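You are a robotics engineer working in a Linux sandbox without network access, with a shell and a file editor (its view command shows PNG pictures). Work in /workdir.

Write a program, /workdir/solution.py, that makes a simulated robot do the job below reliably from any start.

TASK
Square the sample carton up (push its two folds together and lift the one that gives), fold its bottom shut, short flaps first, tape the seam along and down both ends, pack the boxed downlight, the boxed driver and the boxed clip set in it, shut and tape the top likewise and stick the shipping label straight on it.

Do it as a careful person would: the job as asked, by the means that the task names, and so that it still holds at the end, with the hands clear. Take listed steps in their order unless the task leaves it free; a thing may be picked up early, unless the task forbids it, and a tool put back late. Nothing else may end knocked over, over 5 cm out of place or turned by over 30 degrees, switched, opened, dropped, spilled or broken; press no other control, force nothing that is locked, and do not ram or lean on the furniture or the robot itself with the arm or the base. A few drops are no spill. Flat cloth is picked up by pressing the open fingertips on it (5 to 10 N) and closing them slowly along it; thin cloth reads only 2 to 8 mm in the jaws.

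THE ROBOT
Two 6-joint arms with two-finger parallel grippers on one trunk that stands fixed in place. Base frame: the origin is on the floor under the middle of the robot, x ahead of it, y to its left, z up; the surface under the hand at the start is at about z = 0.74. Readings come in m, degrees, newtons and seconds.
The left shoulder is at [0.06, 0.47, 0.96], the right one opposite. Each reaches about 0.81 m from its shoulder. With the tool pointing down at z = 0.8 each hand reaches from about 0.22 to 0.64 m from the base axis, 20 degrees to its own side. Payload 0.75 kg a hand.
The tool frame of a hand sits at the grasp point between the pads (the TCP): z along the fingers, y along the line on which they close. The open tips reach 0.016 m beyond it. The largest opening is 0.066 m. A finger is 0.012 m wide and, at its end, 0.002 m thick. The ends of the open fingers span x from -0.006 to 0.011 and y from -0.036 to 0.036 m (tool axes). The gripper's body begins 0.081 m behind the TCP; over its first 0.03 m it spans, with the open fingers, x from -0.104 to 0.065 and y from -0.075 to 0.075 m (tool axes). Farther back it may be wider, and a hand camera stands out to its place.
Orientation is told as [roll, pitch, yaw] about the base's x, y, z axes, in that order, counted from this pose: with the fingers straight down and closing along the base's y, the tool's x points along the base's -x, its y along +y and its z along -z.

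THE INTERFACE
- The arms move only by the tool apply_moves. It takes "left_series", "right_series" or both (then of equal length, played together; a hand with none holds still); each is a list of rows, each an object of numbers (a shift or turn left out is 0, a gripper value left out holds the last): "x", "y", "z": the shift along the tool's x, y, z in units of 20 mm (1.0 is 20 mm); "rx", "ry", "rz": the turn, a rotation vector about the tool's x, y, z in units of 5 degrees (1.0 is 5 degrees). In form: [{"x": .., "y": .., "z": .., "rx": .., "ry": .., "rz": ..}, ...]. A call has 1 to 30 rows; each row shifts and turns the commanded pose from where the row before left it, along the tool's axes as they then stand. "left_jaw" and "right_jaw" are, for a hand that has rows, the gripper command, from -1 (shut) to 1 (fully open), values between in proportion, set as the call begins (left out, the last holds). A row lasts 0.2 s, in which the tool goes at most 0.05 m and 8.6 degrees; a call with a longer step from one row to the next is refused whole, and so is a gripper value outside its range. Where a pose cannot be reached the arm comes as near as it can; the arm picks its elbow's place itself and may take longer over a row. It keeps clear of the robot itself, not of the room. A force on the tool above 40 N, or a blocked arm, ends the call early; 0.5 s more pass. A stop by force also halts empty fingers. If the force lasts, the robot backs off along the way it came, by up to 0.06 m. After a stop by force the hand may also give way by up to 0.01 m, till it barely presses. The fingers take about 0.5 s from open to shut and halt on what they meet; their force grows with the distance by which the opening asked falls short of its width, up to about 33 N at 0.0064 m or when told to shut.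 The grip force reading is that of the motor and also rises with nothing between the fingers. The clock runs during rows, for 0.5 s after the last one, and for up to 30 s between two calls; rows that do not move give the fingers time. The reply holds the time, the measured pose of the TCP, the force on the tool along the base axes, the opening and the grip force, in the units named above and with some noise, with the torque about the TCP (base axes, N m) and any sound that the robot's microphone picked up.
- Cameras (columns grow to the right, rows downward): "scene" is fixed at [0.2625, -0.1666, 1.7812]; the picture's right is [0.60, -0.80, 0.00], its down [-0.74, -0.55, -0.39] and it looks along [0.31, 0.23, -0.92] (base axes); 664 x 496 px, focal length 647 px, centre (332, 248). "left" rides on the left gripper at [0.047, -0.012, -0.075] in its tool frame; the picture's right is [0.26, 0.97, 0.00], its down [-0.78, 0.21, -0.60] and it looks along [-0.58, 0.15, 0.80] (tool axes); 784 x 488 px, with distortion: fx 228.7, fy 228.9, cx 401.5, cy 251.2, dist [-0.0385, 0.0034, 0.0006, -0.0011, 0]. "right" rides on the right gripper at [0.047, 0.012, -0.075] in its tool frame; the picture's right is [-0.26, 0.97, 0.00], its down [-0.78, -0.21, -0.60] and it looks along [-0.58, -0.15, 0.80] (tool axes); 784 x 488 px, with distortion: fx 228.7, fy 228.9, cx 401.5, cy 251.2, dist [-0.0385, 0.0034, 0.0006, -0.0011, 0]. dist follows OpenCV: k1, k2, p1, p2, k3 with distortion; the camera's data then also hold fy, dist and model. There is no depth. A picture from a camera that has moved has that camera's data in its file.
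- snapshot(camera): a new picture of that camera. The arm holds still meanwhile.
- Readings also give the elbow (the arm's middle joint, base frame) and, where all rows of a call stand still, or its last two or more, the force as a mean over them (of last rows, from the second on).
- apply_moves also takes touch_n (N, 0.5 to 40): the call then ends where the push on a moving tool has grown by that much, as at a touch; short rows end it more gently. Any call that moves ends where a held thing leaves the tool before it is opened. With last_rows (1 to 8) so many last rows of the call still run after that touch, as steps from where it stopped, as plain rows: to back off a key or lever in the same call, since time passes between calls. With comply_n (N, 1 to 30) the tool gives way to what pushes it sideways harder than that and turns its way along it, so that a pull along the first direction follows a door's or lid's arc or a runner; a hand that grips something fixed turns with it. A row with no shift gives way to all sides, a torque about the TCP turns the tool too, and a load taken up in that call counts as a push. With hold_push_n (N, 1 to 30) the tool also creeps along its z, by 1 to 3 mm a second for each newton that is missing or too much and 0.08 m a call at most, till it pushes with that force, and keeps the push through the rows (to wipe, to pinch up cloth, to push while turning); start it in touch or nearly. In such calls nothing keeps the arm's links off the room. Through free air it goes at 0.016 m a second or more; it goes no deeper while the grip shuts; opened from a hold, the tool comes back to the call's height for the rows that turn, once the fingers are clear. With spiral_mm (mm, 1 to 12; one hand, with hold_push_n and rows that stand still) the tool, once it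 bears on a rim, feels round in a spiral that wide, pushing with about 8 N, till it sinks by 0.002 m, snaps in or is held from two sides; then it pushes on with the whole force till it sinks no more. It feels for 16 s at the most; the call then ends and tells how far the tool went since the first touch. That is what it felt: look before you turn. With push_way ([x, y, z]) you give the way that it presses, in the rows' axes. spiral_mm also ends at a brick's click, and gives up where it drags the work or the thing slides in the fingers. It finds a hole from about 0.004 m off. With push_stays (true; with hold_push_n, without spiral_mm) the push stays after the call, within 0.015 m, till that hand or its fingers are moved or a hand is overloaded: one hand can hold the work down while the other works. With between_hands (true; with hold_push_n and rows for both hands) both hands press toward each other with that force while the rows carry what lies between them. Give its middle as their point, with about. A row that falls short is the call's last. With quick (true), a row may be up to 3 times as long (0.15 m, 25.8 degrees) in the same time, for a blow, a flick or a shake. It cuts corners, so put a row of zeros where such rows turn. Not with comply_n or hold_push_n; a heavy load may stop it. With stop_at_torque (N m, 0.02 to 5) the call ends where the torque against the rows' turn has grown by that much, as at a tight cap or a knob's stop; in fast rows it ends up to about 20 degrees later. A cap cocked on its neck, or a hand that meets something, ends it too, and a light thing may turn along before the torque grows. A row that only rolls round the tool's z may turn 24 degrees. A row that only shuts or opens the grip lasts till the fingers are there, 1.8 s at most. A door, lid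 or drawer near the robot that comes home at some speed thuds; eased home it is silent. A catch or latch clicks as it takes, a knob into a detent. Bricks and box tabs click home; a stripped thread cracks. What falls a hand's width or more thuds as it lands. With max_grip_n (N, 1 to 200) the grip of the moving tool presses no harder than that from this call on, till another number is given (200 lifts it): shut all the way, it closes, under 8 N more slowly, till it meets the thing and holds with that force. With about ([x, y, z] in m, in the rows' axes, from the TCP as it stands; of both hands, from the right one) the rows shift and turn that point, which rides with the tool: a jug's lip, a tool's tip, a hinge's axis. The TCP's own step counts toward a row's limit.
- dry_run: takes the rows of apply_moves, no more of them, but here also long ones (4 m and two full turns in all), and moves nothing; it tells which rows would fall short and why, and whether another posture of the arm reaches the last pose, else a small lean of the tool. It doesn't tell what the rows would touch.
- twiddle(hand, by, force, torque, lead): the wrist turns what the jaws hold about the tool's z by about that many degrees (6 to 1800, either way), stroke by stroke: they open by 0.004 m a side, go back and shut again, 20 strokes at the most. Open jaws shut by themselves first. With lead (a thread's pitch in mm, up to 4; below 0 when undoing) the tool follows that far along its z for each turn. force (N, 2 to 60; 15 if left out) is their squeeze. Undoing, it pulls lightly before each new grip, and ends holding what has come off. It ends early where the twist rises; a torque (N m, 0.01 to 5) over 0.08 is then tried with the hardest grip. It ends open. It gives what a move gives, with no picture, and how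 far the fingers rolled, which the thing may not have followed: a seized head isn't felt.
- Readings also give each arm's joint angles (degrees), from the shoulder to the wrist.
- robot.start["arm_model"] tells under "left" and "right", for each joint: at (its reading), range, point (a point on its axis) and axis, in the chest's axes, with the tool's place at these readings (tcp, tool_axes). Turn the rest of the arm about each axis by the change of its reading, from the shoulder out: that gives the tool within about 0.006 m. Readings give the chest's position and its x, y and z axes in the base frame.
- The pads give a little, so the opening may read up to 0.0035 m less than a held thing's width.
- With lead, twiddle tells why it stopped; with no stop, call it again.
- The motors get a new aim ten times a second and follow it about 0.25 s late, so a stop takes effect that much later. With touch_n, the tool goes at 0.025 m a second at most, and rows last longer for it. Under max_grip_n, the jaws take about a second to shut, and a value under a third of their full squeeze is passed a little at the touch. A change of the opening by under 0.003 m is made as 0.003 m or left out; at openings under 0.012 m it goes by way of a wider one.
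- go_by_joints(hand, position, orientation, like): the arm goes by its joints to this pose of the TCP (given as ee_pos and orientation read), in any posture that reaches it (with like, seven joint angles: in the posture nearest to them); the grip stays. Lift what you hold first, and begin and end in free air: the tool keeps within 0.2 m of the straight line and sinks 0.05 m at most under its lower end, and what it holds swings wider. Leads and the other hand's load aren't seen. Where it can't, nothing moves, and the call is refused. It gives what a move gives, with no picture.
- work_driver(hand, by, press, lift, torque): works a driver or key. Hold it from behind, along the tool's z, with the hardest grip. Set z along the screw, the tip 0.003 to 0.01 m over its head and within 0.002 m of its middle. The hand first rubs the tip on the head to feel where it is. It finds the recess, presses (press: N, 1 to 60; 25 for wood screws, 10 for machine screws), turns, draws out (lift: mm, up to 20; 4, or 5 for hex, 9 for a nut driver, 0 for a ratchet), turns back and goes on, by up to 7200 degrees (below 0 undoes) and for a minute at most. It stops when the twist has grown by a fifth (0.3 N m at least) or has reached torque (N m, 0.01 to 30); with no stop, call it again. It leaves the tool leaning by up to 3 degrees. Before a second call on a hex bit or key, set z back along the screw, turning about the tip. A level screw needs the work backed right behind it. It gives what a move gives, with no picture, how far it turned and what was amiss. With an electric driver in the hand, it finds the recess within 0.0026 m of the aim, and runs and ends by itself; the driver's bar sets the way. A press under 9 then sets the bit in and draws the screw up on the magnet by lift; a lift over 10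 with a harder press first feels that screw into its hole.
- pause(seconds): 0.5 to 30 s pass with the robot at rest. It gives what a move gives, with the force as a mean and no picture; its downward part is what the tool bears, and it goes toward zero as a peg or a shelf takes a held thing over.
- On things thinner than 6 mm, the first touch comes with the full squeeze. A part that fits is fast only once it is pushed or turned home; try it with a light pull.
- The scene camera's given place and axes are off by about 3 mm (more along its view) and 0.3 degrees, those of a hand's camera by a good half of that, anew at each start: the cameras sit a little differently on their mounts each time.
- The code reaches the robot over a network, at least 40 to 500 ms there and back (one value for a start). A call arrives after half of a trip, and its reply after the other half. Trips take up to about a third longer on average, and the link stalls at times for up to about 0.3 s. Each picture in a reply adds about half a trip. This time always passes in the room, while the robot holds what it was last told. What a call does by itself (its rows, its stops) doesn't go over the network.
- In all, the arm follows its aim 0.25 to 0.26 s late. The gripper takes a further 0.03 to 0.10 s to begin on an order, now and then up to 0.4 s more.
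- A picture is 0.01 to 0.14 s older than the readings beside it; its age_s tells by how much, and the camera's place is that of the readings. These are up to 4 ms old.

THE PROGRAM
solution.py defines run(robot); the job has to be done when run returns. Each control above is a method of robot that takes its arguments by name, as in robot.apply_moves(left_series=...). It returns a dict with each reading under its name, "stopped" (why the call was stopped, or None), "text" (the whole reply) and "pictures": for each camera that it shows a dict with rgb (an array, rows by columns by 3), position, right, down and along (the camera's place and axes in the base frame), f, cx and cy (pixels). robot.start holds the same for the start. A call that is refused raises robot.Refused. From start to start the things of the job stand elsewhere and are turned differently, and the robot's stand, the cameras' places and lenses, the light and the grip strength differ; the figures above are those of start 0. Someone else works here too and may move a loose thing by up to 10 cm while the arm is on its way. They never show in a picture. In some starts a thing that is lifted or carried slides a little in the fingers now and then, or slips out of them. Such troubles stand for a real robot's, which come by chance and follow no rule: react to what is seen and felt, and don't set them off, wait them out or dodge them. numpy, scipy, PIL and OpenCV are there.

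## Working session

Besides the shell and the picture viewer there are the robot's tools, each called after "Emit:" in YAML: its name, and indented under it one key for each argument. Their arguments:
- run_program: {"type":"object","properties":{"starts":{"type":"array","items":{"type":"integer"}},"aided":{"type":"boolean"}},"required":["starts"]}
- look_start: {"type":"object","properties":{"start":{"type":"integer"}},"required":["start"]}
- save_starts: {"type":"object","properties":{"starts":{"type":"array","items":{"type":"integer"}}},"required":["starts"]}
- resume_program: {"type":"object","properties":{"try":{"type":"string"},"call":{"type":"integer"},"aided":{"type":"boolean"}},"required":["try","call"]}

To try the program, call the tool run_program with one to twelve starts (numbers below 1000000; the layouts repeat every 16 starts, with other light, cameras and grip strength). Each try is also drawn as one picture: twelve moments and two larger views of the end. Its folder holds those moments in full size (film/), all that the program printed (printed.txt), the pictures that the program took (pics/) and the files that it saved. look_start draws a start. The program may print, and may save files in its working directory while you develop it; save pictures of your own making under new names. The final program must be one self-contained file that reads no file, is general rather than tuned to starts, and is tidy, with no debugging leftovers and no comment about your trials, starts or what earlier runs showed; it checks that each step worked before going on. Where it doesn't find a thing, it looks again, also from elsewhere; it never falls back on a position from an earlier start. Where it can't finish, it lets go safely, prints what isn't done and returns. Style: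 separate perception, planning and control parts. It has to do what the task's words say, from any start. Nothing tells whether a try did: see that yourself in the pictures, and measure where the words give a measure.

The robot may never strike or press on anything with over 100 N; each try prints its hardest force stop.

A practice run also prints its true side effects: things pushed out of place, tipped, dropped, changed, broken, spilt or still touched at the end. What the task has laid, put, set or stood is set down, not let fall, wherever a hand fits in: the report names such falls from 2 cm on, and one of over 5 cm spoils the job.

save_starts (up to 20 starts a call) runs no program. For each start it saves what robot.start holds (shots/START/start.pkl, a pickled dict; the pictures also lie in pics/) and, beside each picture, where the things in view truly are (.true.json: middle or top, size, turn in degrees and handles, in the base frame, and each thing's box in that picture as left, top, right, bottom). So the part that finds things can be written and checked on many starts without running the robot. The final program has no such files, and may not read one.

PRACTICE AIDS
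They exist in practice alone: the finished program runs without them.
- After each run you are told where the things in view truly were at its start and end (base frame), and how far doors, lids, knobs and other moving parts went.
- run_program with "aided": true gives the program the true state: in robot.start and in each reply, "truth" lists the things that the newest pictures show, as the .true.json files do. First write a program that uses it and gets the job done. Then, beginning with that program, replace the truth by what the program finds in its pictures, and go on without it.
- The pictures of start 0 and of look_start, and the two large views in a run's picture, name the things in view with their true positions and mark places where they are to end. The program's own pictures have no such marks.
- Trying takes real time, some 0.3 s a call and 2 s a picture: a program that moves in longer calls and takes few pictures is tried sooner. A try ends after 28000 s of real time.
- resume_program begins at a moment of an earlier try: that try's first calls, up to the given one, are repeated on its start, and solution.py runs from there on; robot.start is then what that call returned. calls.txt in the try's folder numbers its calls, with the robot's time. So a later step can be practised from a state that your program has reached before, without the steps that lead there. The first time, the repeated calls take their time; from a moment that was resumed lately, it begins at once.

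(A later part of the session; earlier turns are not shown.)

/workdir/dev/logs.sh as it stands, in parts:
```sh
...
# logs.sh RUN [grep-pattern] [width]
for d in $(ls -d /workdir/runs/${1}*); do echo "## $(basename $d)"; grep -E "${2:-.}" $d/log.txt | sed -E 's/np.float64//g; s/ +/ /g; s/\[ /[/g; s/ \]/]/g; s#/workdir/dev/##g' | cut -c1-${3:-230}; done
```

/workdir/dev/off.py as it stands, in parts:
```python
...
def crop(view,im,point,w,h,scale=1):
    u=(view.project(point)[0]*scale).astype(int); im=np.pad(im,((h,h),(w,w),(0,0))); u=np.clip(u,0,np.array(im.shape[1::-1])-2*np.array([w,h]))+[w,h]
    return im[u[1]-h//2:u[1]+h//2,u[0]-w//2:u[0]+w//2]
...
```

```bash
cd /workdir && cat dev/src/44_plan_carton.py dev/src/46_plan_flaps.py
```

```text
# ======================================================================================
# Planning: squaring the carton up and turning it over
# ======================================================================================

SEAM = 152.0
OVERBENT = 135.0
STRADDLE = 0.05


def at_fold(y, z, lean, push=(0, 0)):
    """Fingertips in a lying carton's ground frame, leaning to the right, pushing along y and z."""
    return Frame([0, y, z], turn(X, lean) @ DOWN, [0, *push])


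def raised_fold(corner):
    """The y and z of the crease that rises as the carton opens."""
    return -LENGTH / 2 - WIDTH * cos(corner), BOARD + WIDTH * sin(corner)


def beside_fold(corner, force):
    """The shut right fingertips beside the rising fold, which bears on the finger's flank."""
    y, z = raised_fold(corner)
    depth, lean = np.interp(corner, (20, 40, 60, 80), (0.002, 0.006, 0.011, 0.014)), np.interp(corner, (20, 60), (8, 0))
    y -= BOARD * sin(corner) + 0.002 + depth * math.tan(math.radians(20 - lean))
    return at_fold(y, z + BOARD - depth, lean, (force, 0))


def astride_fold(corner, clear, push=(0, 0)):
    """The open right fingertips astride the raised fold: one on the end wall, one this far above the top."""
    y, z = raised_fold(corner)
    lean = min(45, 90 - corner / 2)
    drop = STRADDLE * sin(lean) - BOARD - clear
    inward = min(drop - 1.4 * BOARD, (drop * cos(corner) - BOARD) / sin(corner))
    return at_fold(y + inward + STRADDLE / 2 * cos(lean), z - drop + STRADDLE / 2 * sin(lean), lean, push)


def stopper(corner, force, gap=0.0):
    """The left fingertips planted on the table at the fold that stays down, leaning away from the rising wall."""
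    return at_fold(LENGTH / 2 + 0.004 + gap, 0.001, np.interp(corner, (30, 70), (-29, -43)), (-force, -4))


def plan_opening():
    """Both hands' paths, in the ground frame, that push the folds together and lift the one that gives."""
    left, right = LENGTH / 2 + 0.003, -LENGTH / 2 - WIDTH - 0.003
    near = [(at_fold(left + 0.012, z, -29), at_fold(right - 0.012, z, 8)) for z in (0.16, 0.02)]
    near.append((at_fold(left + 0.008, 0.005, -29), at_fold(right - 0.008, 0.006, 8)))
    lift = [(at_fold(left, 0.003, -29, (-1, 0)), at_fold(right, 0.005, 8, (1, 0))),
            (stopper(0, 3), at_fold(right, 0.005, 8, (3, 0))),
            (stopper(0, 8), at_fold(right, 0.005, 8, (8, 0))),
            (stopper(0, 11), at_fold(right + 0.002, 0.04, 8, (11, 1))),
            (stopper(0, 23), at_fold(right + 0.002, 0.04, 8, (23, 2)))]
    lift += [(stopper(corner, force), beside_fold(corner, force))
             for corner, force in ((20, 18), (30, 12), (40, 9), (50, 8), (60, 7), (70, 6), (82, 4))]
    lower = [(stopper(corner, 1), beside_fold(corner, 0)) for corner in (70, 60, 50, 40, 30, 20)]
    return near, lift, lower + [(at_fold(left + 0.02, z, -29), at_fold(right - 0.005, z + 0.06, 8)) for z in (0.01, 0.12)]


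def plan_straddling(corner, slide):
    """Both hands' paths that take the half open carton by its raised fold and bring it up to square,
    while they slide it so far to the right."""
    aside = astride_fold(corner, 0.013).shifted(-0.045 * Y)
    near = [(stopper(corner, 0, 0.012).pushing().shifted(Z * up), aside.shifted(Z * rise))
            for up, rise in ((0.2, 0.12), (0.006, 0.0))]
    lift = [(stopper(corner, 0, 0.002), astride_fold(corner, 0.013))]
    for c, slid in zip(np.linspace(corner + 3, 87, 7), np.linspace(0, slide, 7)):
        lift.append((stopper(c, 3).shifted(-slid * Y), astride_fold(c, 0.008, (3.5, 1)).shifted(-slid * Y)))
    return near, lift


def plan_overbend():
    """The right hand's path that bends the carton past square, and the one that lets it come back.

    It presses down while it pushes, so that the table holds the carton once the left hand has left.
    """
    there = [astride_fold(corner, 0, push) for corner, push in (
        (95, (3, -13)), (103, (2, -11)), (111, (1, -9)), (119, (1, -8)), (127, (1, -7)), (OVERBENT, (3, -11)))]
    back = [astride_fold(corner, 0, (0, -1)) for corner in (127, 119, 111, 103, 95)]
    away = astride_fold(84, 0.012)
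    return there, back + [away, away.shifted(0.03 * (Z - Y)), away.shifted(0.12 * Z - 0.05 * Y)]


@dataclass
class Tumble:
    """Turning the carton over between two hands that press on opposite walls.

    The grips are given in a level frame whose y runs along the axis, toward the left hand. The left
    hand's open fingers turn the carton; the right hand's shut ones are a pivot.
    """
    start: Frame
    end: Frame
    span: float
    angle: float
    rolls: tuple
    lift: float
    force: float
    pivot_lean: float = 0.0

    def pose(self, hand, where, share, lean, gap=0.0, force=0.0):
        s = SIDE[hand]
        roll = self.rolls[0] + share * self.angle if hand == "left" else self.rolls[1]
        lean = lean if hand == "left" else max(lean, self.pivot_lean)
        axes = turn(X, s * lean) @ turn(Y, roll) @ axes_along(-s * Y, -Z)
        return where @ Frame(s * (self.span / 2 + gap) * Y, axes, -s * force * Y)

    def paths(self, hand):
        """The way in, the squeeze, the turn in the air, and the way out."""
        high = [frame.shifted(Z * (self.lift - frame.origin[2])) for frame in (self.start, self.end)]
        way_in = [self.pose(hand, self.start.shifted(Z * (1.06 - self.start.origin[2])), 0, 7, 0.07),
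                  self.pose(hand, self.start, 0, 7, 0.04), self.pose(hand, self.start, 0, 7, 0.012)]
        squeeze = [self.pose(hand, self.start, 0, 7, 0, force) for force in (0.0, self.force)]
        turning = [self.pose(hand, high[0].blend(high[1], share), share, 0, 0, self.force)
                   for share in np.linspace(0, 1, 13)]
        turning += [self.pose(hand, self.end.shifted(Z * up), 1, 7, 0, self.force) for up in (0.012, 0.0)]
        way_out = [self.pose(hand, self.end, 1, 7, gap) for gap in (0.0, 0.04)]
        way_out.append(self.pose(hand, self.end.shifted(Z * (1.06 - self.end.origin[2])), 1, 7, 0.09))
        return way_in, squeeze, turning, way_out


def plan_standing_up(carton, work):
    """The lying carton's near end goes up. The hands press on its end walls, a little above their middle."""
    above = 0.04
    start = standing(*carton.frame.at(above * Y), carton.frame.yaw - 90)
    end = standing(work[0] + above, work[1], TABLE + LONG_HINGE + FLAP, 0)
    return Tumble(start, end, LENGTH + 2 * BOARD, 90, (-90, 15), TABLE + 0.2, 13.0)


def plan_flip(carton, goal):
    """The carton is turned upside down about its width. The hands press near its centre of gravity."""
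    start = standing(*carton.frame.at(-0.015 * Z), carton.frame.yaw - 180)
    end = standing(*goal.frame.at(0.015 * Z), goal.frame.yaw - 180)
    return Tumble(start, end, WIDTH + 2 * BOARD, 180, (-180, 0), TABLE + 0.215, 9.0, 14.0)


# ======================================================================================
# Planning: the flaps. All frames are given in the upright carton's own frame.
# ======================================================================================

FLAP_SPRING = (0.2, 0.2, 0.4, 0.4)


def on_flap(flap, angle, axes, reach, along=0.0, gap=0.0):
    """Fingertips on the outer face of an upper flap, this far from its crease; in touch they bear its spring."""
    middle, out, _, height = Carton(Frame()).walls()[flap]
    way, face = Z * cos(angle) - out * sin(angle), out * cos(angle) + Z * sin(angle)
    force = 0.0 if gap else FLAP_SPRING[flap] * np.interp(angle, (0, 10, 50, 90), (0.2, 1, 1, 0.8)) / reach
    return Frame(middle + Z * height + reach * way + (BOARD + 0.002 + gap) * face + along * cross(Z, out), axes, -force * face)


def plan_short_flap(hand, most):
    """A hand's paths to its short flap, to fold it this far, and away. It leans clear of the far long flap."""
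    s = SIDE[hand]

    def tips(angle, gap=0.0):
        axes = turn(X, -20) @ turn(Y, s * np.interp(angle, (0, 130), (55, 0))) @ turn(Z, -90) @ DOWN
        return on_flap(HANDS.index(hand), angle, axes, 0.05, -s * 0.035, gap)

    near = [tips(0, 0.04).shifted(0.09 * Z), tips(0, 0.02)]
    away = [tips(angle, 0.001) for angle in np.arange(most - 10, 65, -10)] + [tips(70, 0.09)]
    return near, [tips(angle) for angle in np.r_[np.arange(0, most, 10), most]], away


PINCHES = ((-0.025, -20), (0.0, -10), (0.0, 0), (0.0, 10), (0.025, 20))


def plan_drag(start, goal, along, lean):
    """The right fingertips' path down round the long flap on the +y side, to the goal with it, and up."""
    pinch = Frame([along, (WIDTH + BOARD) / 2, LONG_HINGE + FLAP - 0.036], turn(Y, lean) @ DOWN)
    course = [start.blend(goal, share) @ pinch for share in np.linspace(0, 1, 9)]
    return [course[0].shifted(0.065 * Z)] + course + [course[-1].shifted(0.065 * Z)]


SEAM_HOLD, HOLD_AT = leaning(0, 35, 180), 0.04


def on_near_flap(angle, gap=0.0):
    """The shut right fingertips on the long flap on the +y side."""
    return on_flap(2, angle, leaning(98, 35, -SEAM), (WIDTH - WIDEST) / 2, 0.033 - HOLD_AT, gap)


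def on_far_flap(angle, raised=45.0, gap=0.0, reach=(WIDTH - WIDEST) / 2):
    """The open left hand on the other long flap. It pushes with its outer finger, and is rolled to raise
    the inner one, which passes over the flap's edge and ends on the right hand's flap."""
    finger = on_flap(3, angle, turn(X, raised) @ SEAM_HOLD, reach, HOLD_AT, gap)
    return (finger @ Frame(-WIDEST / 2 * Y)).pushing(finger.push)


def way_to_flap(on, angle=0):
    return [on(angle, gap=0.03).shifted(0.09 * Z), on(angle, gap=0.015)]


def plan_long_flaps():
    """The left hand's path that shuts its half folded flap, and pairs of frames in which it then
    holds the carton down by that flap while the right hand folds the other."""
    first = [on_far_flap(angle, 50, reach=np.interp(angle, (35, 90), (0.072, 0.052))) for angle in range(30, 91, 10)]
    stages = [(60, on_near_flap(angle)) for angle in range(0, 91, 10)] + [(0, on_near_flap(90))]
    return first, [(on_far_flap(90, raised).pushing(-14 * Z - right.push * Y), right) for raised, right in stages]


def wedging(z):
    """The open right fingers in the gap between the short flaps, which they take down with them."""
    return Frame([0.0, -0.002, SHORT_HINGE + z], turn(X, -np.interp(z, (0.04, 0.12), (10, 22))) @ turn(Z, -90) @ DOWN)


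def pinching_far_flap(angle, back=0.0):
    """The left fingertips round the end of their long flap, out of the right hand's way."""
    crease = Frame([0.0, -WIDTH / 2, LONG_HINGE], turn(X, -angle))
    return crease @ Frame([0.098, -BOARD / 2, 0.064], turn(Y, 44) @ turn(Z, 180) @ DOWN) @ Frame(-back * Z)


def holding_seam(force):
    """The open left fingertips on both shut flaps."""
    return Frame([HOLD_AT, 0, LID + 0.003], SEAM_HOLD, -force * Z)
```

```bash
cd /workdir && for s in 4 8; do echo "== $s"; grep -v "postures" runs/091_start$s/log.txt | sed -E 's/np.float64//g; s/ +/ /g; s/\[ /[/g; s/ \]/]/g' | cut -c1-200 | awk -F/ '$1>=76 && $1<=128' | head -24; done; sed -n 108,119p runs/091_start4/calls.txt | cut -c1-200; cat dev/src/42_plan_room.py | sed -n 1,140p
```

```text
== 4
77/136 T est [502. 249. 761.] 110 boxed downlight [493 248 761] yaw -69.0 tilt 0
85/151 at downlight l [502 249 757] miss [0 0 -1 0 0 0] F [0 0 0] op 54 q [26 42 82 2 59 135] |
86/153 has downlight l [503 250 838] miss [1 1 -5 0 0 0] F [0 0 -6] op 54 q [26 35 78 2 70 135] |
96/175 T est [501. 301. 761.] -180 boxed downlight [493 300 761] yaw 1.0 tilt 0
103/188 T est [595. 54. 756.] 92 boxed driver [589 53 756] yaw 93.0 tilt 0
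112/205 at driver l [596 69 753] miss [0 1 -1 0 0 0] F [3 -3 0] op 48 q [30 65 43 28 53 106] |
113/207 has driver l [589 94 822] miss [2 2 -10 1 1 0] F [10 -5 -3] op 48 q [28 53 52 27 56 106] |
115/220 SETTLE left 0.025 [-14.5 -1.1 -15.5] [-3.7 1.8 12.6]
116/222 SETTLE left 0.012 [-13.1 -1.6 -15.8] [11.5 -0.4 17.1]
116/222 TROUBLE Trouble the left hand is held up by something make_room:2205 <genexpr>:2205 set_aside:2224 transfer:2259 set_down:2284
116/222 l [599 402 785] miss [13 2 16 -1 -3 1] F [12 0 17] op 45 q [8 33 101 -19 16 -152] |
118/227 HEARD thud
125/236 C seen 247/247 doubt 0.2 [256] est [391 -108 747] yaw 83.5 th 2 up [0 0 0 0] | true [385 -110 747] yaw 83.8 top [99 -11 0] th=2
128/236 T est [487. 357. 761.] -144 boxed downlight [480 355 761] yaw 35.0 tilt 0
128/236 T est [601. 404. 756.] 5 boxed driver [595 395 782] yaw -169.0 tilt 28
128/236 T est [283. 233. 755.] 177 boxed clip set [275 230 755] yaw 177.0 tilt 0
== 8
77/119 T est [573. 42. 756.] 128 boxed driver [575 43 756] yaw -52.0 tilt 0
86/134 at driver l [576 40 747] miss [0 1 -2 0 0 0] F [8 -5 -1] op 45 q [38 62 51 9 39 160] |
87/136 has driver l [558 57 819] miss [-2 -1 -7 0 0 0] F [7 -6 -2] op 45 q [38 49 62 9 41 160] |
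90/150 SETTLE left 0.025 [-12.9 5.7 -25.] [-10.9 0.5 18.9]
90/150 TROUBLE Trouble the left hand is held up by something make_room:2205 <genexpr>:2205 set_aside:2224 transfer:2259 set_down:2284
90/150 l [597 374 788] miss [13 -6 25 -1 -3 0] F [-11 0 19] op 45 q [13 34 101 -27 14 -144] |
95/171 SETTLE left 0.012 [1.4 -2.1 6.9] [8.3 -6.1 -3.5]
108/190 C seen 249/249 doubt 0.3 [258] est [405 -133 747] yaw 100.6 th 2 up [0 0 0 0] | true [407 -132 747] yaw 100.7 top [98 19 0] th=2
111/190 T est [580. 365. 761.] -15 boxed downlight [582 367 761] yaw -14.0 tilt 0
111/190 T est [575. 41. 756.] 128 boxed driver [577 41 756] yaw -52.0 tilt 0
111/190 T est [277. 345. 755.] 161 boxed clip set [278 346 755] yaw -19.0 tilt 0
114/190 C flat est [405 -133 746] yaw 100.5 th 2 up [0 0 0 0] | true [407 -132 747] yaw 100.7 top [98 19 0] th=2
119/200 T est [576. 40. 756.] 128 boxed driver [577 41 756] yaw -52.0 tilt 0
124/208 at driver l [579 36 748] miss [1 -1 0 0 0 0] F [-1 1 0] op 45 q [38 63 49 9 39 160] |
125/210 has driver l [561 55 816] miss [-2 -2 -11 1 1 0] F [8 -6 -3] op 45 q [38 51 60 9 43 160] |
108 198.4 s apply_moves
109 200.0 s apply_moves
110 201.7 s apply_moves
111 203.3 s apply_moves
112 205.1 s apply_moves
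113 206.7 s apply_moves
114 213.6 s apply_moves
115 220.0 s apply_moves
116 221.7 s apply_moves
117 225.6 s apply_moves
118 227.4 s apply_moves
119 229.5 s apply_moves


# ======================================================================================
# Planning: room on the table, and grips on the boxes
# ======================================================================================

OPEN_HAND = hand_solids(WIDEST).skin(0.015)
SLAB = Solids([block([-0.2, -0.7, 0.0], [0.17, 0.7, 0.835])])


@dataclass
class Scene:
    """What is known of the table and of the things beside the carton."""
    front: float
    left: float
    leaflet: Frame
    label: Frame
    gun: Frame
    boxes: dict

    def fixtures(self):
        return SLAB + LEAFLET.placed(self.leaflet) + (FEEDER + LABEL).placed(self.label)

    def obstacles(self, but=None):
        solids = self.fixtures() if but == "gun" else self.fixtures() + GUN_BULK.placed(self.gun)
        for name, box in self.boxes.items():
            if name != but:
                solids = solids + box.solids()
        return solids


def choose_work_place(scene):
    """Where both arms can work on the upright carton, clear of the table's edge and of the way to the label."""
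    return np.array([max(0.385, scene.front + 0.13), np.clip(scene.label.at(-0.15 * X)[1] + 0.165, -0.04, 0.02)])


def choose_flat_place(scene, work):
    """Where the flat carton is to lie, with room for a hand between its right fold and the tape gun."""
    gun = GUN_BULK.placed(scene.gun)
    for y in np.arange(-0.09, 0.1, 0.01):
        place = np.array([work[0], y, 90.0])
        skin = flat_carton(*place).solids().skin(0.04)
        fold = np.array([[work[0], y - (LENGTH + WIDTH) / 2, TABLE + 0.03]])
        if gun.distance(fold)[0] > 0.065 and (gun + scene.fixtures()).distance(skin).min() > 0.015:
            break
    return place


def plan_slide(scene, start, goal):
    """Places (x, y, yaw) by way of which the flat carton slides to its goal and touches the least."""
    obstacles, body = scene.obstacles(), flat_carton(0, 0, 0).solids().skin(0.04)

    def course(aside, turned):
        via = np.r_[(start[:2] + goal[:2]) / 2 + aside, start[2] + turned * (goal[2] - start[2])]
        return [a + (b - a) * share for a, b in ((start, via), (via, goal)) for share in np.linspace(0.2, 1, 5)]

    def merit(choice):
        room = [obstacles.distance(standing(*p[:2], 0, p[2]).at(body)).min() for p in course(*choice)]
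        return np.minimum(room, 0.015).sum() - 0.02 * norm(choice[0]) - 0.001 * abs(choice[1] - 0.5)

    asides = [np.array(aside) for aside in itertools.product((0, -0.03), (0, 0.03, 0.06))]
    return course(*max(itertools.product(asides, (0.5, 0.0, 1.0)), key=merit))


def pressing_flat(place, up, force):
    """Both hands' fingertips on the flat carton, near its folds."""
    frame = standing(*place[:2], TABLE + 0.012 + up, place[2] - 90)
    return [frame @ Frame(spot, turn(X, lean) @ DOWN, -force * Z)
            for spot, lean in (([-0.045, 0.175, 0], -6), ([0.0, -0.11, 0], 0))]


def choose_packing_place(scene):
    """Where the left hand reaches all of the open carton's floor."""
    return np.array([max(0.36, scene.front + 0.09), 0.03])


def work_zone(scene, flat_places):
    """The space low over the table that the carton and the left hand need."""
    work, packing = choose_work_place(scene), choose_packing_place(scene)
    blocks = disc(*work, 0.19, TABLE, TABLE + 0.1)
    blocks += [(np.r_[place[:2], TABLE], turn(Z, place[2]), [0.215, 0.145, 0.1]) for place in flat_places]
    for (x, y), wide, far in ((packing, 0.15, 0.13), (packing, 0.04, 0.26), (flat_places[-1][:2], 0.05, 0.35)):
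        blocks.append(block([x - wide, y, TABLE], [x + wide, y + far, TABLE + 0.1]))
    blocks.append((np.r_[work, TABLE] + 0.15 * level(SEAM - 90), turn(Z, SEAM - 90), [0.15, 0.045, 0.1]))
    return Solids(blocks)


def box_grip(size, back, pitch=0.0, roll=0.0, skew=0.0, along=0.0):
    """A frame for the fingertips in a box's own frame. The hand leans toward +x by the pitch."""
    axes = turn(Z, skew) @ turn(X, roll) @ turn(Y, pitch) @ turn(Z, 180 * back) @ DOWN
    height = max(size[2] - 0.024, 0.005 + WIDEST / 2 * abs(sin(roll)) + 0.007 * abs(sin(pitch)))
    centred = -math.tan(math.radians(roll)) * (height - size[2] * 0.65)
    return Frame([along * size[0] - 0.008 * sin(pitch), centred, height - size[2] / 2], axes)


def grip_choices(size):
    """Grips on a box that leave the open fingers some room, the plainest first."""
    choices = itertools.product((False, True), (0, 15, -15, 30, -30, 42, -42), (0, 10, -10, 20, -20),
                                (0, 12, -12, 24, -24), (0, 0.15, -0.15, 0.3, -0.3))
    for back, pitch, roll, skew, along in sorted(choices, key=lambda c: np.abs(c[1:]) @ [1, 3, 2, 150]):
        span = (size[1] * cos(roll) + 0.014 * abs(sin(skew))) / cos(skew) + (size[2] - 0.01) * abs(sin(roll))
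        if span < WIDEST - 0.004:
            yield box_grip(size, back, pitch, roll, skew, along)


def hover_over(tips):
    return tips.shifted(0.035 * Z - 0.05 * tips.axes[:, 2])


def within_reach(hand, tips, margin=3.0):
    """Whether the hand can put its fingertips there with its wrist bent the usual way."""
    solutions = joint_solutions(hand, tips @ FINGERTIP.inverse())
    return bool(solutions) and joint_margin(solutions[0]) > margin and solutions[0][4] > 10


def can_work_at(hand, tips, obstacles):
    """Whether the open hand can come down to these fingertips without touching anything else."""
    if not (within_reach(hand, tips) and within_reach(hand, hover_over(tips))):
        return False
    skin = (tips @ FINGERTIP.inverse()).at(OPEN_HAND)
    return skin[:, 2].min() > TABLE + 0.001 and obstacles.distance(skin).min() > 0.005


def storage_places(scene, name, zone):
    """Handy places for a box outside the work zone with room for fingers beside it, the nearest first."""
    box, obstacles = scene.boxes[name], scene.obstacles(but=name)
    spots = itertools.product(np.arange(0.24, 0.62, 0.02), np.arange(0.22, 0.47, 0.02), (0, 150, 120, 90, 30))
    for x, y, yaw in sorted(spots, key=lambda s: norm(box.frame.origin[:2] - s[:2]) + 0.0005 * abs(wrap(s[2], 180))):
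        spot = lying_box(box.size, x, y, box.frame.yaw + wrap(yaw - box.frame.yaw, 180))
        skin = spot.solids().skin(0.03)
        if (skin[:, 0].min() > scene.front + 0.015 and skin[:, 1].max() < scene.left - 0.012
                and zone.distance(skin).min() > 0.008 and obstacles.distance(skin).min() > 0.03
                and is_handy(scene, name, spot)):
            yield spot


def plan_transfer(hand, box, spots, obstacles):
    """A grip with which the hand can take the box, and the first of the spots where it can then set it."""
    grips = (grip for grip in grip_choices(box.size) if can_work_at(hand, box.frame @ grip, obstacles))
    grips = list(itertools.islice(grips, 6))
```

```bash
cd /workdir && cat dev/pic.py; ls runs/091_start4/pics | sed -n 1,200p | grep png | awk -F_ '$1>=94 && $1<=130' | tr '\n' ' '; ls runs/091_start8/pics | grep png | awk -F_ '$1>=66 && $1<=112' | tr '\n' ' '
```

```text
"""pic.py RUN call[,call..] [x y w] : scene (or other) pictures taken at/after these calls, cropped"""
import sys,glob,json,os
from PIL import Image
d=sorted(glob.glob('/workdir/runs/%s*'%sys.argv[1]))[-1]
snaps=[int(l.split()[0]) for l in open(d+'/calls.txt') if 'snapshot' in l]
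F=[f for f in sorted(glob.glob(d+'/pics/*.png'),key=lambda f:int(os.path.basename(f).split('_')[0])) if not os.path.basename(f).startswith('000')]
snaps=snaps[len(snaps)-len(F):]
x,y,w=map(int,sys.argv[3:6]) if len(sys.argv)>3 else (220,200,280)
ims=[]
for c in map(int,sys.argv[2].split(',')):
    k=next(i for i,s in enumerate(snaps) if s>=c); im=Image.open(F[k]); print(snaps[k],F[k])
    ims.append(im.crop((x,y,x+w,y+w)).resize((460,460),Image.BICUBIC) if 'scene' in F[k] else im.crop((150,0,638,488)).resize((460,460)))
o=Image.new('RGB',(460*len(ims),460)); [o.paste(m,(460*i,0)) for i,m in enumerate(ims)]; o.save('/workdir/pics/m.png')
096_scene.png 097_left.png 098_right.png 118_scene.png 119_left.png 120_right.png 126_scene.png 127_left.png 128_right.png 066_right.png 069_right.png 073_right.png 077_right.png 083_scene.png 084_left.png 085_right.png 086_scene.png 087_left.png 088_right.png 092_scene.png 093_left.png 094_right.png 
```

```bash
cd /workdir && python3 - <<'EOF'
from PIL import Image
a=Image.open('runs/091_start4/pics/096_scene.png'); b=Image.open('runs/091_start4/pics/118_scene.png')
o=Image.new('RGB',(1200,600))
for i,m in enumerate((a,b)): o.paste(m.crop((40,80,400,440)).resize((600,600),Image.BICUBIC),(600*i,0))
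o.save('pics/m.png')
EOF
```

```text
(no output)
```

View /workdir/pics/m.png

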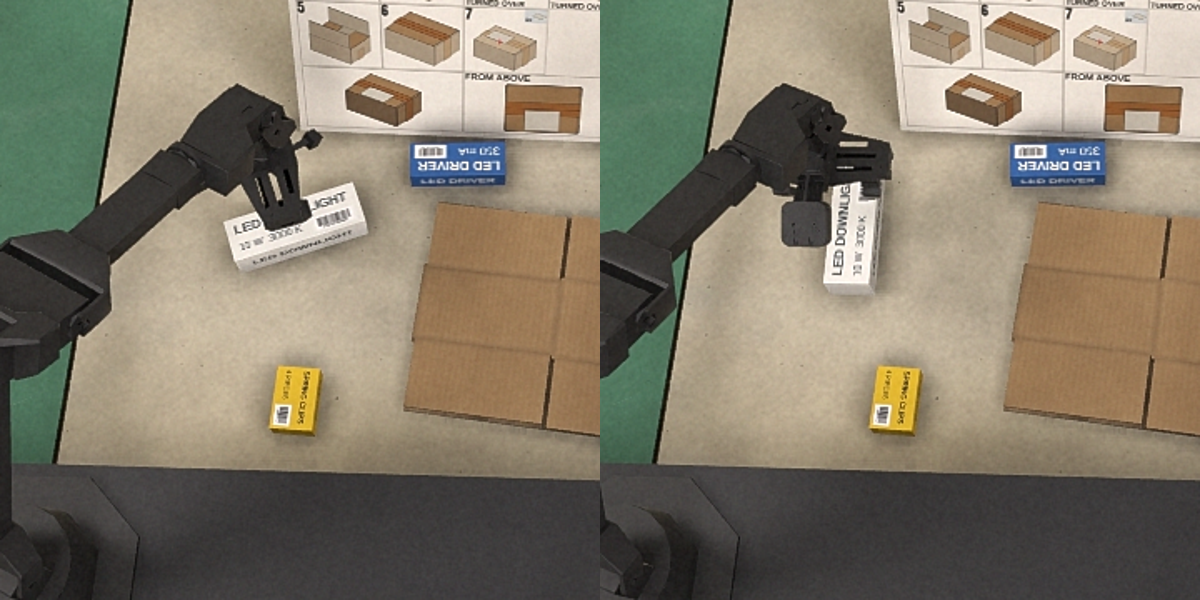

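```bash
cd /workdir && python3 dev/pic.py 091_start4 107,126 20 80 300
```

```text
123 /workdir/runs/091_start4/pics/151_scene.png
126 /workdir/runs/091_start4/pics/154_scene.png
```

View /workdir/pics/m.png

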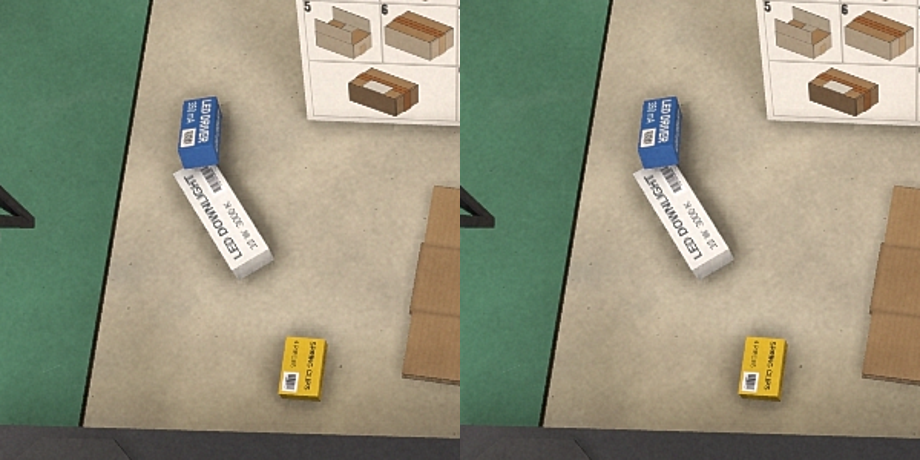

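```bash
cd /workdir && sed -n 140,183p dev/src/42_plan_room.py; cat dev/src/48_plan_packing.py; grep -n "BOX_SIZES =" -A2 dev/src/20_shapes.py; cat dev/off.py | head -40
```

```text
    grips = list(itertools.islice(grips, 6))
    for spot in itertools.islice(spots, 40) if grips else ():
        for grip in grips:
            end = spot.frame @ aligned(grip)
            if can_work_at(hand, end, obstacles) and can_carry(hand, carrying(hand, hover_over(box.frame @ grip), hover_over(end))):
                return grip, spot
    return None


def aligned(grip):
    """A grip as it is once the jaws have closed and have turned the box square to themselves."""
    across = grip.axes[:, 1] * math.copysign(1, grip.axes[1, 1])
    return Frame(grip.origin * [1, 0, 1], spin(np.degrees(cross(across, Y))) @ grip.axes)


def plan_drawing_in(box, obstacles):
    """For a box too far off to grip: one finger of the open left hand on its top, and where to draw it."""
    toward = unit((shoulder("left") - box.frame.origin) * [1, 1, 0])
    for lean, back in itertools.product((10, 15, 20, 25), (0, 180)):
        axes = turn(Z, bearing(toward) - 90) @ turn(X, -lean) @ turn(Z, back) @ DOWN
        finger = box.frame.at(Z * box.size[2] / 2)
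        tips = Frame(finger + WIDEST / 2 * (toward * cos(lean) - Z * sin(lean)), axes, -7 * Z)
        if can_work_at("left", tips, obstacles):
            return tips, 0.07 * toward
    return None


def carrying(hand, start, end):
    """A straight path for the fingertips, on which the hand turns the way round that its joints allow."""
    ends = [joint_solutions(hand, tips @ FINGERTIP.inverse()) for tips in (start, end)]
    if not all(ends):
        return [start, end]
    return [Frame(start.blend(end, share).origin, Posture(hand, ends[0][0] + share * (ends[1][0] - ends[0][0])).tcp.axes)
            for share in np.linspace(0, 1, 5)]


def can_carry(hand, path, margin=3.0):
    """Whether the fingertips can follow a path without running a joint into its stop."""
    path = [tips @ FINGERTIP.inverse() for tips in path]
    try:
        trace(hand, joint_solutions(hand, path[0])[0], densify([path], 0.05, 12)[0], margin)
    except OutOfReach:
        return False
    return True


# ======================================================================================
# Planning: packing. The hand is nearly as wide as the carton, so it leans to keep its body in the middle.
# ======================================================================================

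BERTHS = {"downlight": (0.0, -0.036, -20), "driver": (-0.045, 0.02, 9), "clip set": (0.063, 0.022, 10)}


def carton_floor(carton):
    return standing(*carton.frame.origin[:2], TABLE + 2 * BOARD, wrap(carton.frame.yaw, 180))


def berth(carton, name, size, turned):
    """The frame of a box as it is set down on the carton's floor, tilted with the hand."""
    x, y, tilt = BERTHS[name]
    _, width, height = size
    return carton_floor(carton) @ Frame([x, y, (width * abs(sin(tilt)) + height * cos(tilt)) / 2],
                                        turn(X, tilt) @ turn(Z, turned))


def over_carton(tips):
    return tips.shifted(Z * (TABLE + 0.235 - tips.origin[2]))


def plan_way_in(carton, tips):
    """From over the rim down to fingertips near the floor. The hand's body passes the flaps in the middle."""
    floor = carton_floor(carton)
    aside = floor.axes[:, 1] * floor.local(tips.at([0, 0, -0.105]))[1]
    high = over_carton(tips.shifted(-aside))
    return [high.turned(turn(floor.axes[:, 0], -10 * (tips.axes[:, 2] @ floor.axes[:, 1] > 0))),
            tips.shifted(0.125 * Z - aside), tips.shifted(0.055 * Z), tips]


def plan_packing(box, name, carton, obstacles, margin=3.0):
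    """The grip on a box, and its turn in the carton, that leave the left hand the most room in there."""
    floor, skin = carton_floor(carton), hand_solids(box.size[1] + 0.008).skin(0.015)

    def room(choice):
        body = floor.local((berth(carton, name, box.size, choice[1]) @ choice[0] @ FINGERTIP.inverse()).at(skin))
        return min(LENGTH / 2 - np.abs(body[body[:, 2] < 0.195, 0]).max(), 0.016)

    choices = [(box_grip(box.size, back, pitch, along=along), turned)
               for along in (0, 0.12, -0.12) for pitch in (0, 7, -7, 14, -14, 21, -21, 28, -28)
               for back in (False, True) for turned in (0, 180)]
    for grip, turned in sorted(choices, key=lambda choice: -round(room(choice), 3)):
        start, way_in = box.frame @ grip, plan_way_in(carton, berth(carton, name, box.size, turned) @ grip)
        if (room((grip, turned)) > 0.009 and can_work_at("left", start, obstacles) and can_carry(
                "left", [hover_over(start)] + carrying("left", over_carton(hover_over(start)), way_in[0]) + way_in, margin)):
            return grip, turned
    return None


def is_handy(scene, name, box):
    """Whether the left hand will be able to pack a box from where it lies."""
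    carton = upright_carton(*choose_packing_place(scene), 180, closed_below=True)
    return plan_packing(box, name, carton, scene.obstacles(but=name) + carton.solids(), 7.0) is not None


def plan_shoving(carton, tips):
    """After the downlight is set down at these fingertips: the shut ones come down beside it, and push it
    to the wall, which makes room for the other boxes."""
    floor = carton_floor(carton)
    tips = floor.inverse() @ tips
    return [floor @ Frame([tips.origin[0], y, z], turn(X, tilt - BERTHS["downlight"][2]) @ tips.axes)
            for y, z, tilt in ((-0.02, 0.07, -12), (0.014, 0.06, 5), (0.014, 0.012, 5), (-0.026, 0.012, -16),
                               (-0.015, 0.014, -10))]
166:BOX_SIZES = {"downlight": (0.165, 0.055, 0.042), "driver": (0.12, 0.046, 0.032), "clip set": (0.075, 0.05, 0.03)}
167-
168-
"""offline helpers: load the views of a run"""
import sys; sys.path.insert(0,'/workdir/dev')
from prog import *
import prog,pickle,glob,json,time,cmodel,os
from PIL import Image
np.set_printoptions(suppress=True,linewidth=220,precision=1)
def rundir(r): return sorted(glob.glob('/workdir/runs/%s*'%r))[-1] if not r.startswith('/') else r
class Run:
    def __init__(s,r):
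        s.dir=rundir(r); d=pickle.load(open(s.dir+'/dev.pkl','rb')); s.job,s.meta,s.moves=d['job'],d['views'],d['moves']; s.cal=s.job.rig.calibration
        s.files=[f for f in sorted(glob.glob(s.dir+'/pics/*.png')) if not os.path.basename(f).startswith('000')][-len(s.meta):]
    def view(s,i,correct=True):
        m=s.meta[i]; f=s.files[i]; pic=json.load(open(f[:-4]+'.json')); pic['rgb']=np.array(Image.open(f)); assert m['camera'] in f
        v=View(m['camera'],pic,m['arms']); v.meta=m; v.call=m['call']; v.age=pic.get('age_s')
        s.cal.correct(v)
        return v
    def at(s,call): return s.view([m['call'] for m in s.meta].index(call))
    def truth(s,upto=None):
        out={}
        for m in s.meta[:upto]: out.update({t['name']:t for t in m['truth'] or []})
        return out
def draw(view,*solids,scale=1,im=None):
    im=cv2.resize(view.rgb.astype('u1'),None,fx=scale,fy=scale,interpolation=cv2.INTER_CUBIC) if im is None else im
    for S,c in zip(solids,[(0,0,255),(0,255,0),(255,0,255),(0,255,255),(255,255,0),(255,0,0)]*3):
        which,local,_=S.outline(view.frame.origin,3/view.focal[0],1.5/view.focal[0]); P=S.points(which,local)
        if len(P):
            for u in view.project(P[view.sees(P)]): cv2.circle(im,(int((u[0]+.5)*scale),int((u[1]+.5)*scale)),1 if scale>1 else 0,c,-1)
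    return im
def crop(view,im,point,w,h,scale=1):
    u=(view.project(point)[0]*scale).astype(int); im=np.pad(im,((h,h),(w,w),(0,0))); u=np.clip(u,0,np.array(im.shape[1::-1])-2*np.array([w,h]))+[w,h]
    return im[u[1]-h//2:u[1]+h//2,u[0]-w//2:u[0]+w//2]
def sheet(ims,cols,name='m'):
    h=max(i.shape[0] for i in ims); w=max(i.shape[1] for i in ims); ims=[np.pad(i,((0,h-i.shape[0]),(0,w-i.shape[1]),(0,0))) for i in ims]
    ims+=[ims[0]*0]*(-len(ims)%cols)
    Image.fromarray(np.vstack([np.hstack(ims[i:i+cols]) for i in range(0,len(ims),cols)])).save('/workdir/pics/%s.png'%name)
```

```bash
cd /workdir && grep -c "STOPPED" runs/091_*/log.txt | tr '\n' ' '; grep -h "STOPPED" runs/091_*/log.txt runs/090_*/log.txt | cut -c1-90; for s in 2 7 9 0; do grep -A1 -E "C (square|over)" runs/091_start$s/log.txt | sed -E 's/np.float64//g; s/ +/ /g; s/\[ /[/g; s/ \]/]/g' | cut -c1-200; done; grep -A1 -E "C (over)" runs/091_start4/log.txt | cut -c1-200;  sed -n 190,204p runs/091_start8/calls.txt | tr '\n' ';'; python3 dev/pic.py 091_start8 196,203 130 150 300
```

```text
runs/091_start0/log.txt:0 runs/091_start10/log.txt:0 runs/091_start11/log.txt:0 runs/091_start12/log.txt:0 runs/091_start13/log.txt:0 runs/091_start2/log.txt:0 runs/091_start3/log.txt:0 runs/091_start4/log.txt:1 runs/091_start6/log.txt:0 runs/091_start7/log.txt:1 runs/091_start8/log.txt:2 runs/091_start9/log.txt:0 212/423 STOPPED stopped in row 3 (right hand): the held thing left the tool; the commanded
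88/157 STOPPED stopped in row 9 (left hand): the held thing left the tool; the commanded p
193/356 STOPPED stopped in row 4 (right hand): the held thing left the tool; the commanded
199/365 STOPPED stopped in row 8 (right hand): the held thing left the tool; the commanded
104/160 STOPPED stopped in row 4 (left hand): the held thing left the tool; the commanded 
99/179 STOPPED stopped in row 4 (left hand): the held thing left the tool; the commanded p
812/1801 STOPPED stopped in row 20 (right hand): the held thing left the tool; the command
203/345 C square est [380 -89 786] yaw 90.7 th 30 up [0 0 0 0] | true [378 -18 831] yaw 90.6 top [100 1 -1] th=88
203/345 l [379 109 742] miss [1 1 1 0 0 0] F [2 3 8] op 0 q [35 38 112 87 34 -42] | r [379 -126 911] miss [-1 4 3 0 0 0] F [-3 -4 1] op 46 q [31 14 112 59 47 -13] |
209/359 C over est [380 -89 786] yaw 90.7 th 30 up [0 0 0 0] | true [378 47 803] yaw 90.5 top [100 1 0] th=135
209/359 l [377 286 1024] miss [1 1 3 0 -1 0] F [0 0 -3] op 0 q [14 -6 107 30 73 8] | r [377 -11 858] miss [-2 1 -1 0 0 0] F [-5 -8 11] op 50 q [49 35 79 19 53 37] |
229/411 C square est [391 -87 786] yaw 91.9 th 30 up [0 0 0 0] | true [393 -14 836] yaw 92.2 top [100 4 -1] th=85
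229/411 l [385 112 741] miss [1 1 0 0 0 0] F [2 1 6] op 0 q [34 39 111 87 33 -41] | r [391 -123 912] miss [-1 3 5 0 0 0] F [-4 -5 0] op 46 q [30 16 108 58 47 -9] |
235/425 C over est [391 -87 786] yaw 91.9 th 30 up [0 0 0 0] | true [392 49 803] yaw 91.7 top [100 3 0] th=135
235/425 l [377 289 1022] miss [-1 2 2 1 0 0] F [0 0 -1] op 0 q [14 -6 106 30 73 9] | r [386 -10 857] miss [-2 0 -1 0 0 0] F [-5 -7 10] op 50 q [49 36 76 20 52 39] |
180/307 C square est [385 -86 785] yaw 91.1 th 29 up [0 0 0 0] | true [382 -12 834] yaw 91.0 top [100 2 -1] th=86
180/307 l [384 113 742] miss [3 1 1 0 0 0] F [1 0 4] op 0 q [34 38 112 83 33 -43] | r [385 -123 910] miss [-1 3 3 0 0 0] F [-4 -5 0] op 45 q [29 15 110 62 48 -11] |
186/320 C over est [385 -86 785] yaw 91.1 th 29 up [0 0 0 0] | true [382 52 803] yaw 90.6 top [100 1 0] th=135
186/320 l [380 291 1027] miss [2 2 5 1 0 0] F [0 1 -2] op 0 q [14 -6 106 26 73 8] | r [383 -7 859] miss [-1 1 -1 0 0 0] F [-4 -8 11] op 50 q [48 35 77 22 54 37] |
181/320 C square est [425 -54 786] yaw 89.6 th 30 up [0 0 0 0] | true [421 16 836] yaw 90.4 top [100 1 -1] th=87
181/320 l [424 141 742] miss [-2 -3 1 0 0 -1] F [0 0 6] op 0 q [26 41 105 77 40 -38] | r [424 -90 914] miss [0 4 6 1 0 0] F [-3 -4 0] op 45 q [32 22 98 55 49 -3] |
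187/334 C over est [425 -54 786] yaw 89.6 th 30 up [0 0 0 0] | true [422 78 803] yaw 89.9 top [100 0 0] th=135
187/334 l [427 316 1026] miss [0 0 5 0 -1 0] F [2 0 0] op 0 q [7 2 96 32 79 2] | r [425 21 858] miss [0 2 0 0 0 0] F [-4 -8 10] op 49 q [48 46 57 17 63 43] |
217/434 C over est [391 -80 787] yaw 90.6 th 31 up [0 0 0 0] | true [373 150 802] yaw 94.0 top [100   7   0] th=43
217/434      l [ 390  297 1032] miss [ 3  2  9 -1 -1  1] F [ 1  0 -2] op 0 q [ 10  -5 104  33  77   4] | r [389  -3 856] miss [ 0 -1 -4 -1  0  0] F [-1 -4  2] op 52 q [51 38 73 13 55 41] |
190 346.2 s apply_moves;191 347.6 s apply_moves;192 354.3 s apply_moves;193 356.5 s apply_moves;194 357.3 s apply_moves;195 358.8 s pause;196 358.9 s snapshot;197 361.0 s apply_moves;198 362.3 s apply_moves;199 364.8 s apply_moves;200 366.6 s apply_moves;201 372.1 s apply_moves;202 373.6 s pause;203 373.7 s snapshot;204 404.4 s pause;196 /workdir/runs/091_start8/pics/228_scene.png
203 /workdir/runs/091_start8/pics/235_scene.png
```

View /workdir/pics/m.png

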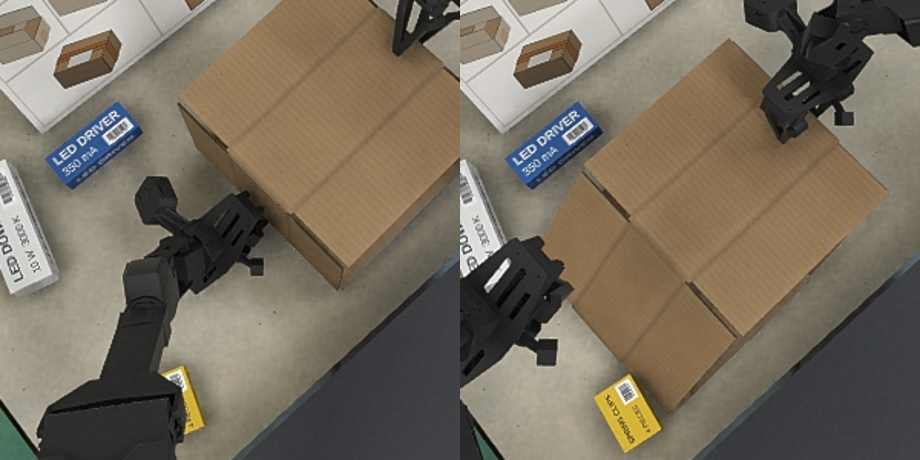

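```bash
cd /workdir && cat > dev/l.sh <<'EOF'
#!/bin/bash
# l.sh RUN from to [pattern] [width]
grep -v postures /workdir/runs/$1/log.txt | sed -E 's/np.float64//g; s/ +/ /g; s/\[ /[/g; s/ \]/]/g' | awk -F/ -v a=$2 -v b=$3 '$1>=a && $1<=b' | grep -E "${4:-.}" | cut -c1-${5:-220}
EOF
chmod +x dev/l.sh; echo "== 0"; dev/l.sh 091_start0 0 2000 "TROUBLE|MARK|ELSEW" 140; dev/l.sh 091_start0 540 600 | head -20
```

```text
== 0
66/116 === MARK before making room
84/137 TROUBLE Trouble the driver is not in the hand make_room:2205 <genexpr>:2205 set_aside:2224 transfer:2258 pick_box:2278
147/228 === MARK before squaring the carton up
199/398 === MARK before standing it up
218/447 === MARK before folding the bottom's short flaps
238/536 === MARK before shutting and taping the bottom
294/683 === MARK before tape
412/875 === MARK before turning the carton over
435/935 === MARK before packing the downlight
477/1002 === MARK before packing the driver
520/1062 === MARK before packing the clip set
558/1115 === MARK before folding the top's short flaps
588/1226 TROUBLE Trouble a short flap does not stay down fold_short_flaps:2428
609/1313 TROUBLE Trouble a short flap does not stay down fold_short_flaps:2428
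631/1401 TROUBLE Trouble a short flap does not stay down fold_short_flaps:2428
540/1082 C seen 148/158 doubt 0.4 [148] est [377 23 794] yaw 0.0 th 88 up [4 1 0 1] | true [374 20 792] yaw 179.8 top [0 0 100] bb=90 fb=90 lb=90 rb=90 th=88
543/1091 SETTLE left 0.012 [0.7 -1.1 6.4] [4.1 -7.3 -0.6]
548/1099 T in boxed clip set [439 41 773] yaw 0.0 tilt 10
548/1099 l [436 44 766] miss [1 -2 6 0 0 0] F [-4 7 2] op 48 q [59 52 68 -33 58 76] |
555/1108 T inside 0.84 boxed downlight [380 -37 768] yaw -1.0 tilt 0 boxed driver [328 46 763] yaw 179.0 tilt 0 boxed clip set [438 44 762] yaw 0.0 tilt 0
558/1115 === MARK before folding the top's short flaps
571/1142 C seen 230/245 doubt 0.4 [231, -103, -17] est [417 -31 794] yaw 91.3 th 88 up [1 5 1 0] | true [415 -35 792] yaw 91.1 top [0 0 100] bb=90 fb=90 lb=90 rb=90 th=88
577/1161 C shorts est [417 -31 794] yaw 91.3 th 88 up [1 5 1 0] | true [414 -35 792] yaw 91.1 top [0 0 100] bb=90 fb=90 lb=90 lt=122 rb=90 rt=122 th=88
577/1161 l [458 50 819] miss [7 4 3 0 0 1] F [-1 5 4] op 0 q [52 44 69 -18 55 64] | r [460 -109 819] miss [6 -3 3 0 0 -1] F [-1 -2 4] op 0 q [47 35 85 -19 48 59] |
588/1226 C seen 263/291 doubt 0.2 [241, 249, 220, 204] est [417 -32 794] yaw 91.3 th 87 up [75 18 -1 0] | true [414 -35 792] yaw 91.1 top [0 0 100] bb=90 fb=90 lb=90 lt=122 rb=90 rt=122 th=88
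588/1226 TROUBLE Trouble a short flap does not stay down fold_short_flaps:2428
588/1226 
591/1226 C seen 268/296 doubt 0.2 [264] est [417 -32 794] yaw 91.3 th 87 up [75 18 -1 0] | true [414 -35 792] yaw 91.1 top [0 0 100] bb=90 fb=90 lb=90 lt=122 rb=90 rt=122 th=88
598/1248 C shorts est [417 -32 794] yaw 91.3 th 87 up [75 18 -1 0] | true [414 -35 792] yaw 91.3 top [0 0 100] bb=90 fb=90 lb=90 lt=124 rb=90 rt=122 th=88
598/1248 l [449 44 817] miss [-1 0 1 0 0 0] F [-3 3 4] op 0 q [53 43 70 -17 55 64] | r [453 -108 816] miss [0 0 0 0 0 0] F [-5 -2 4] op 0 q [48 35 86 -19 47 58] |
```

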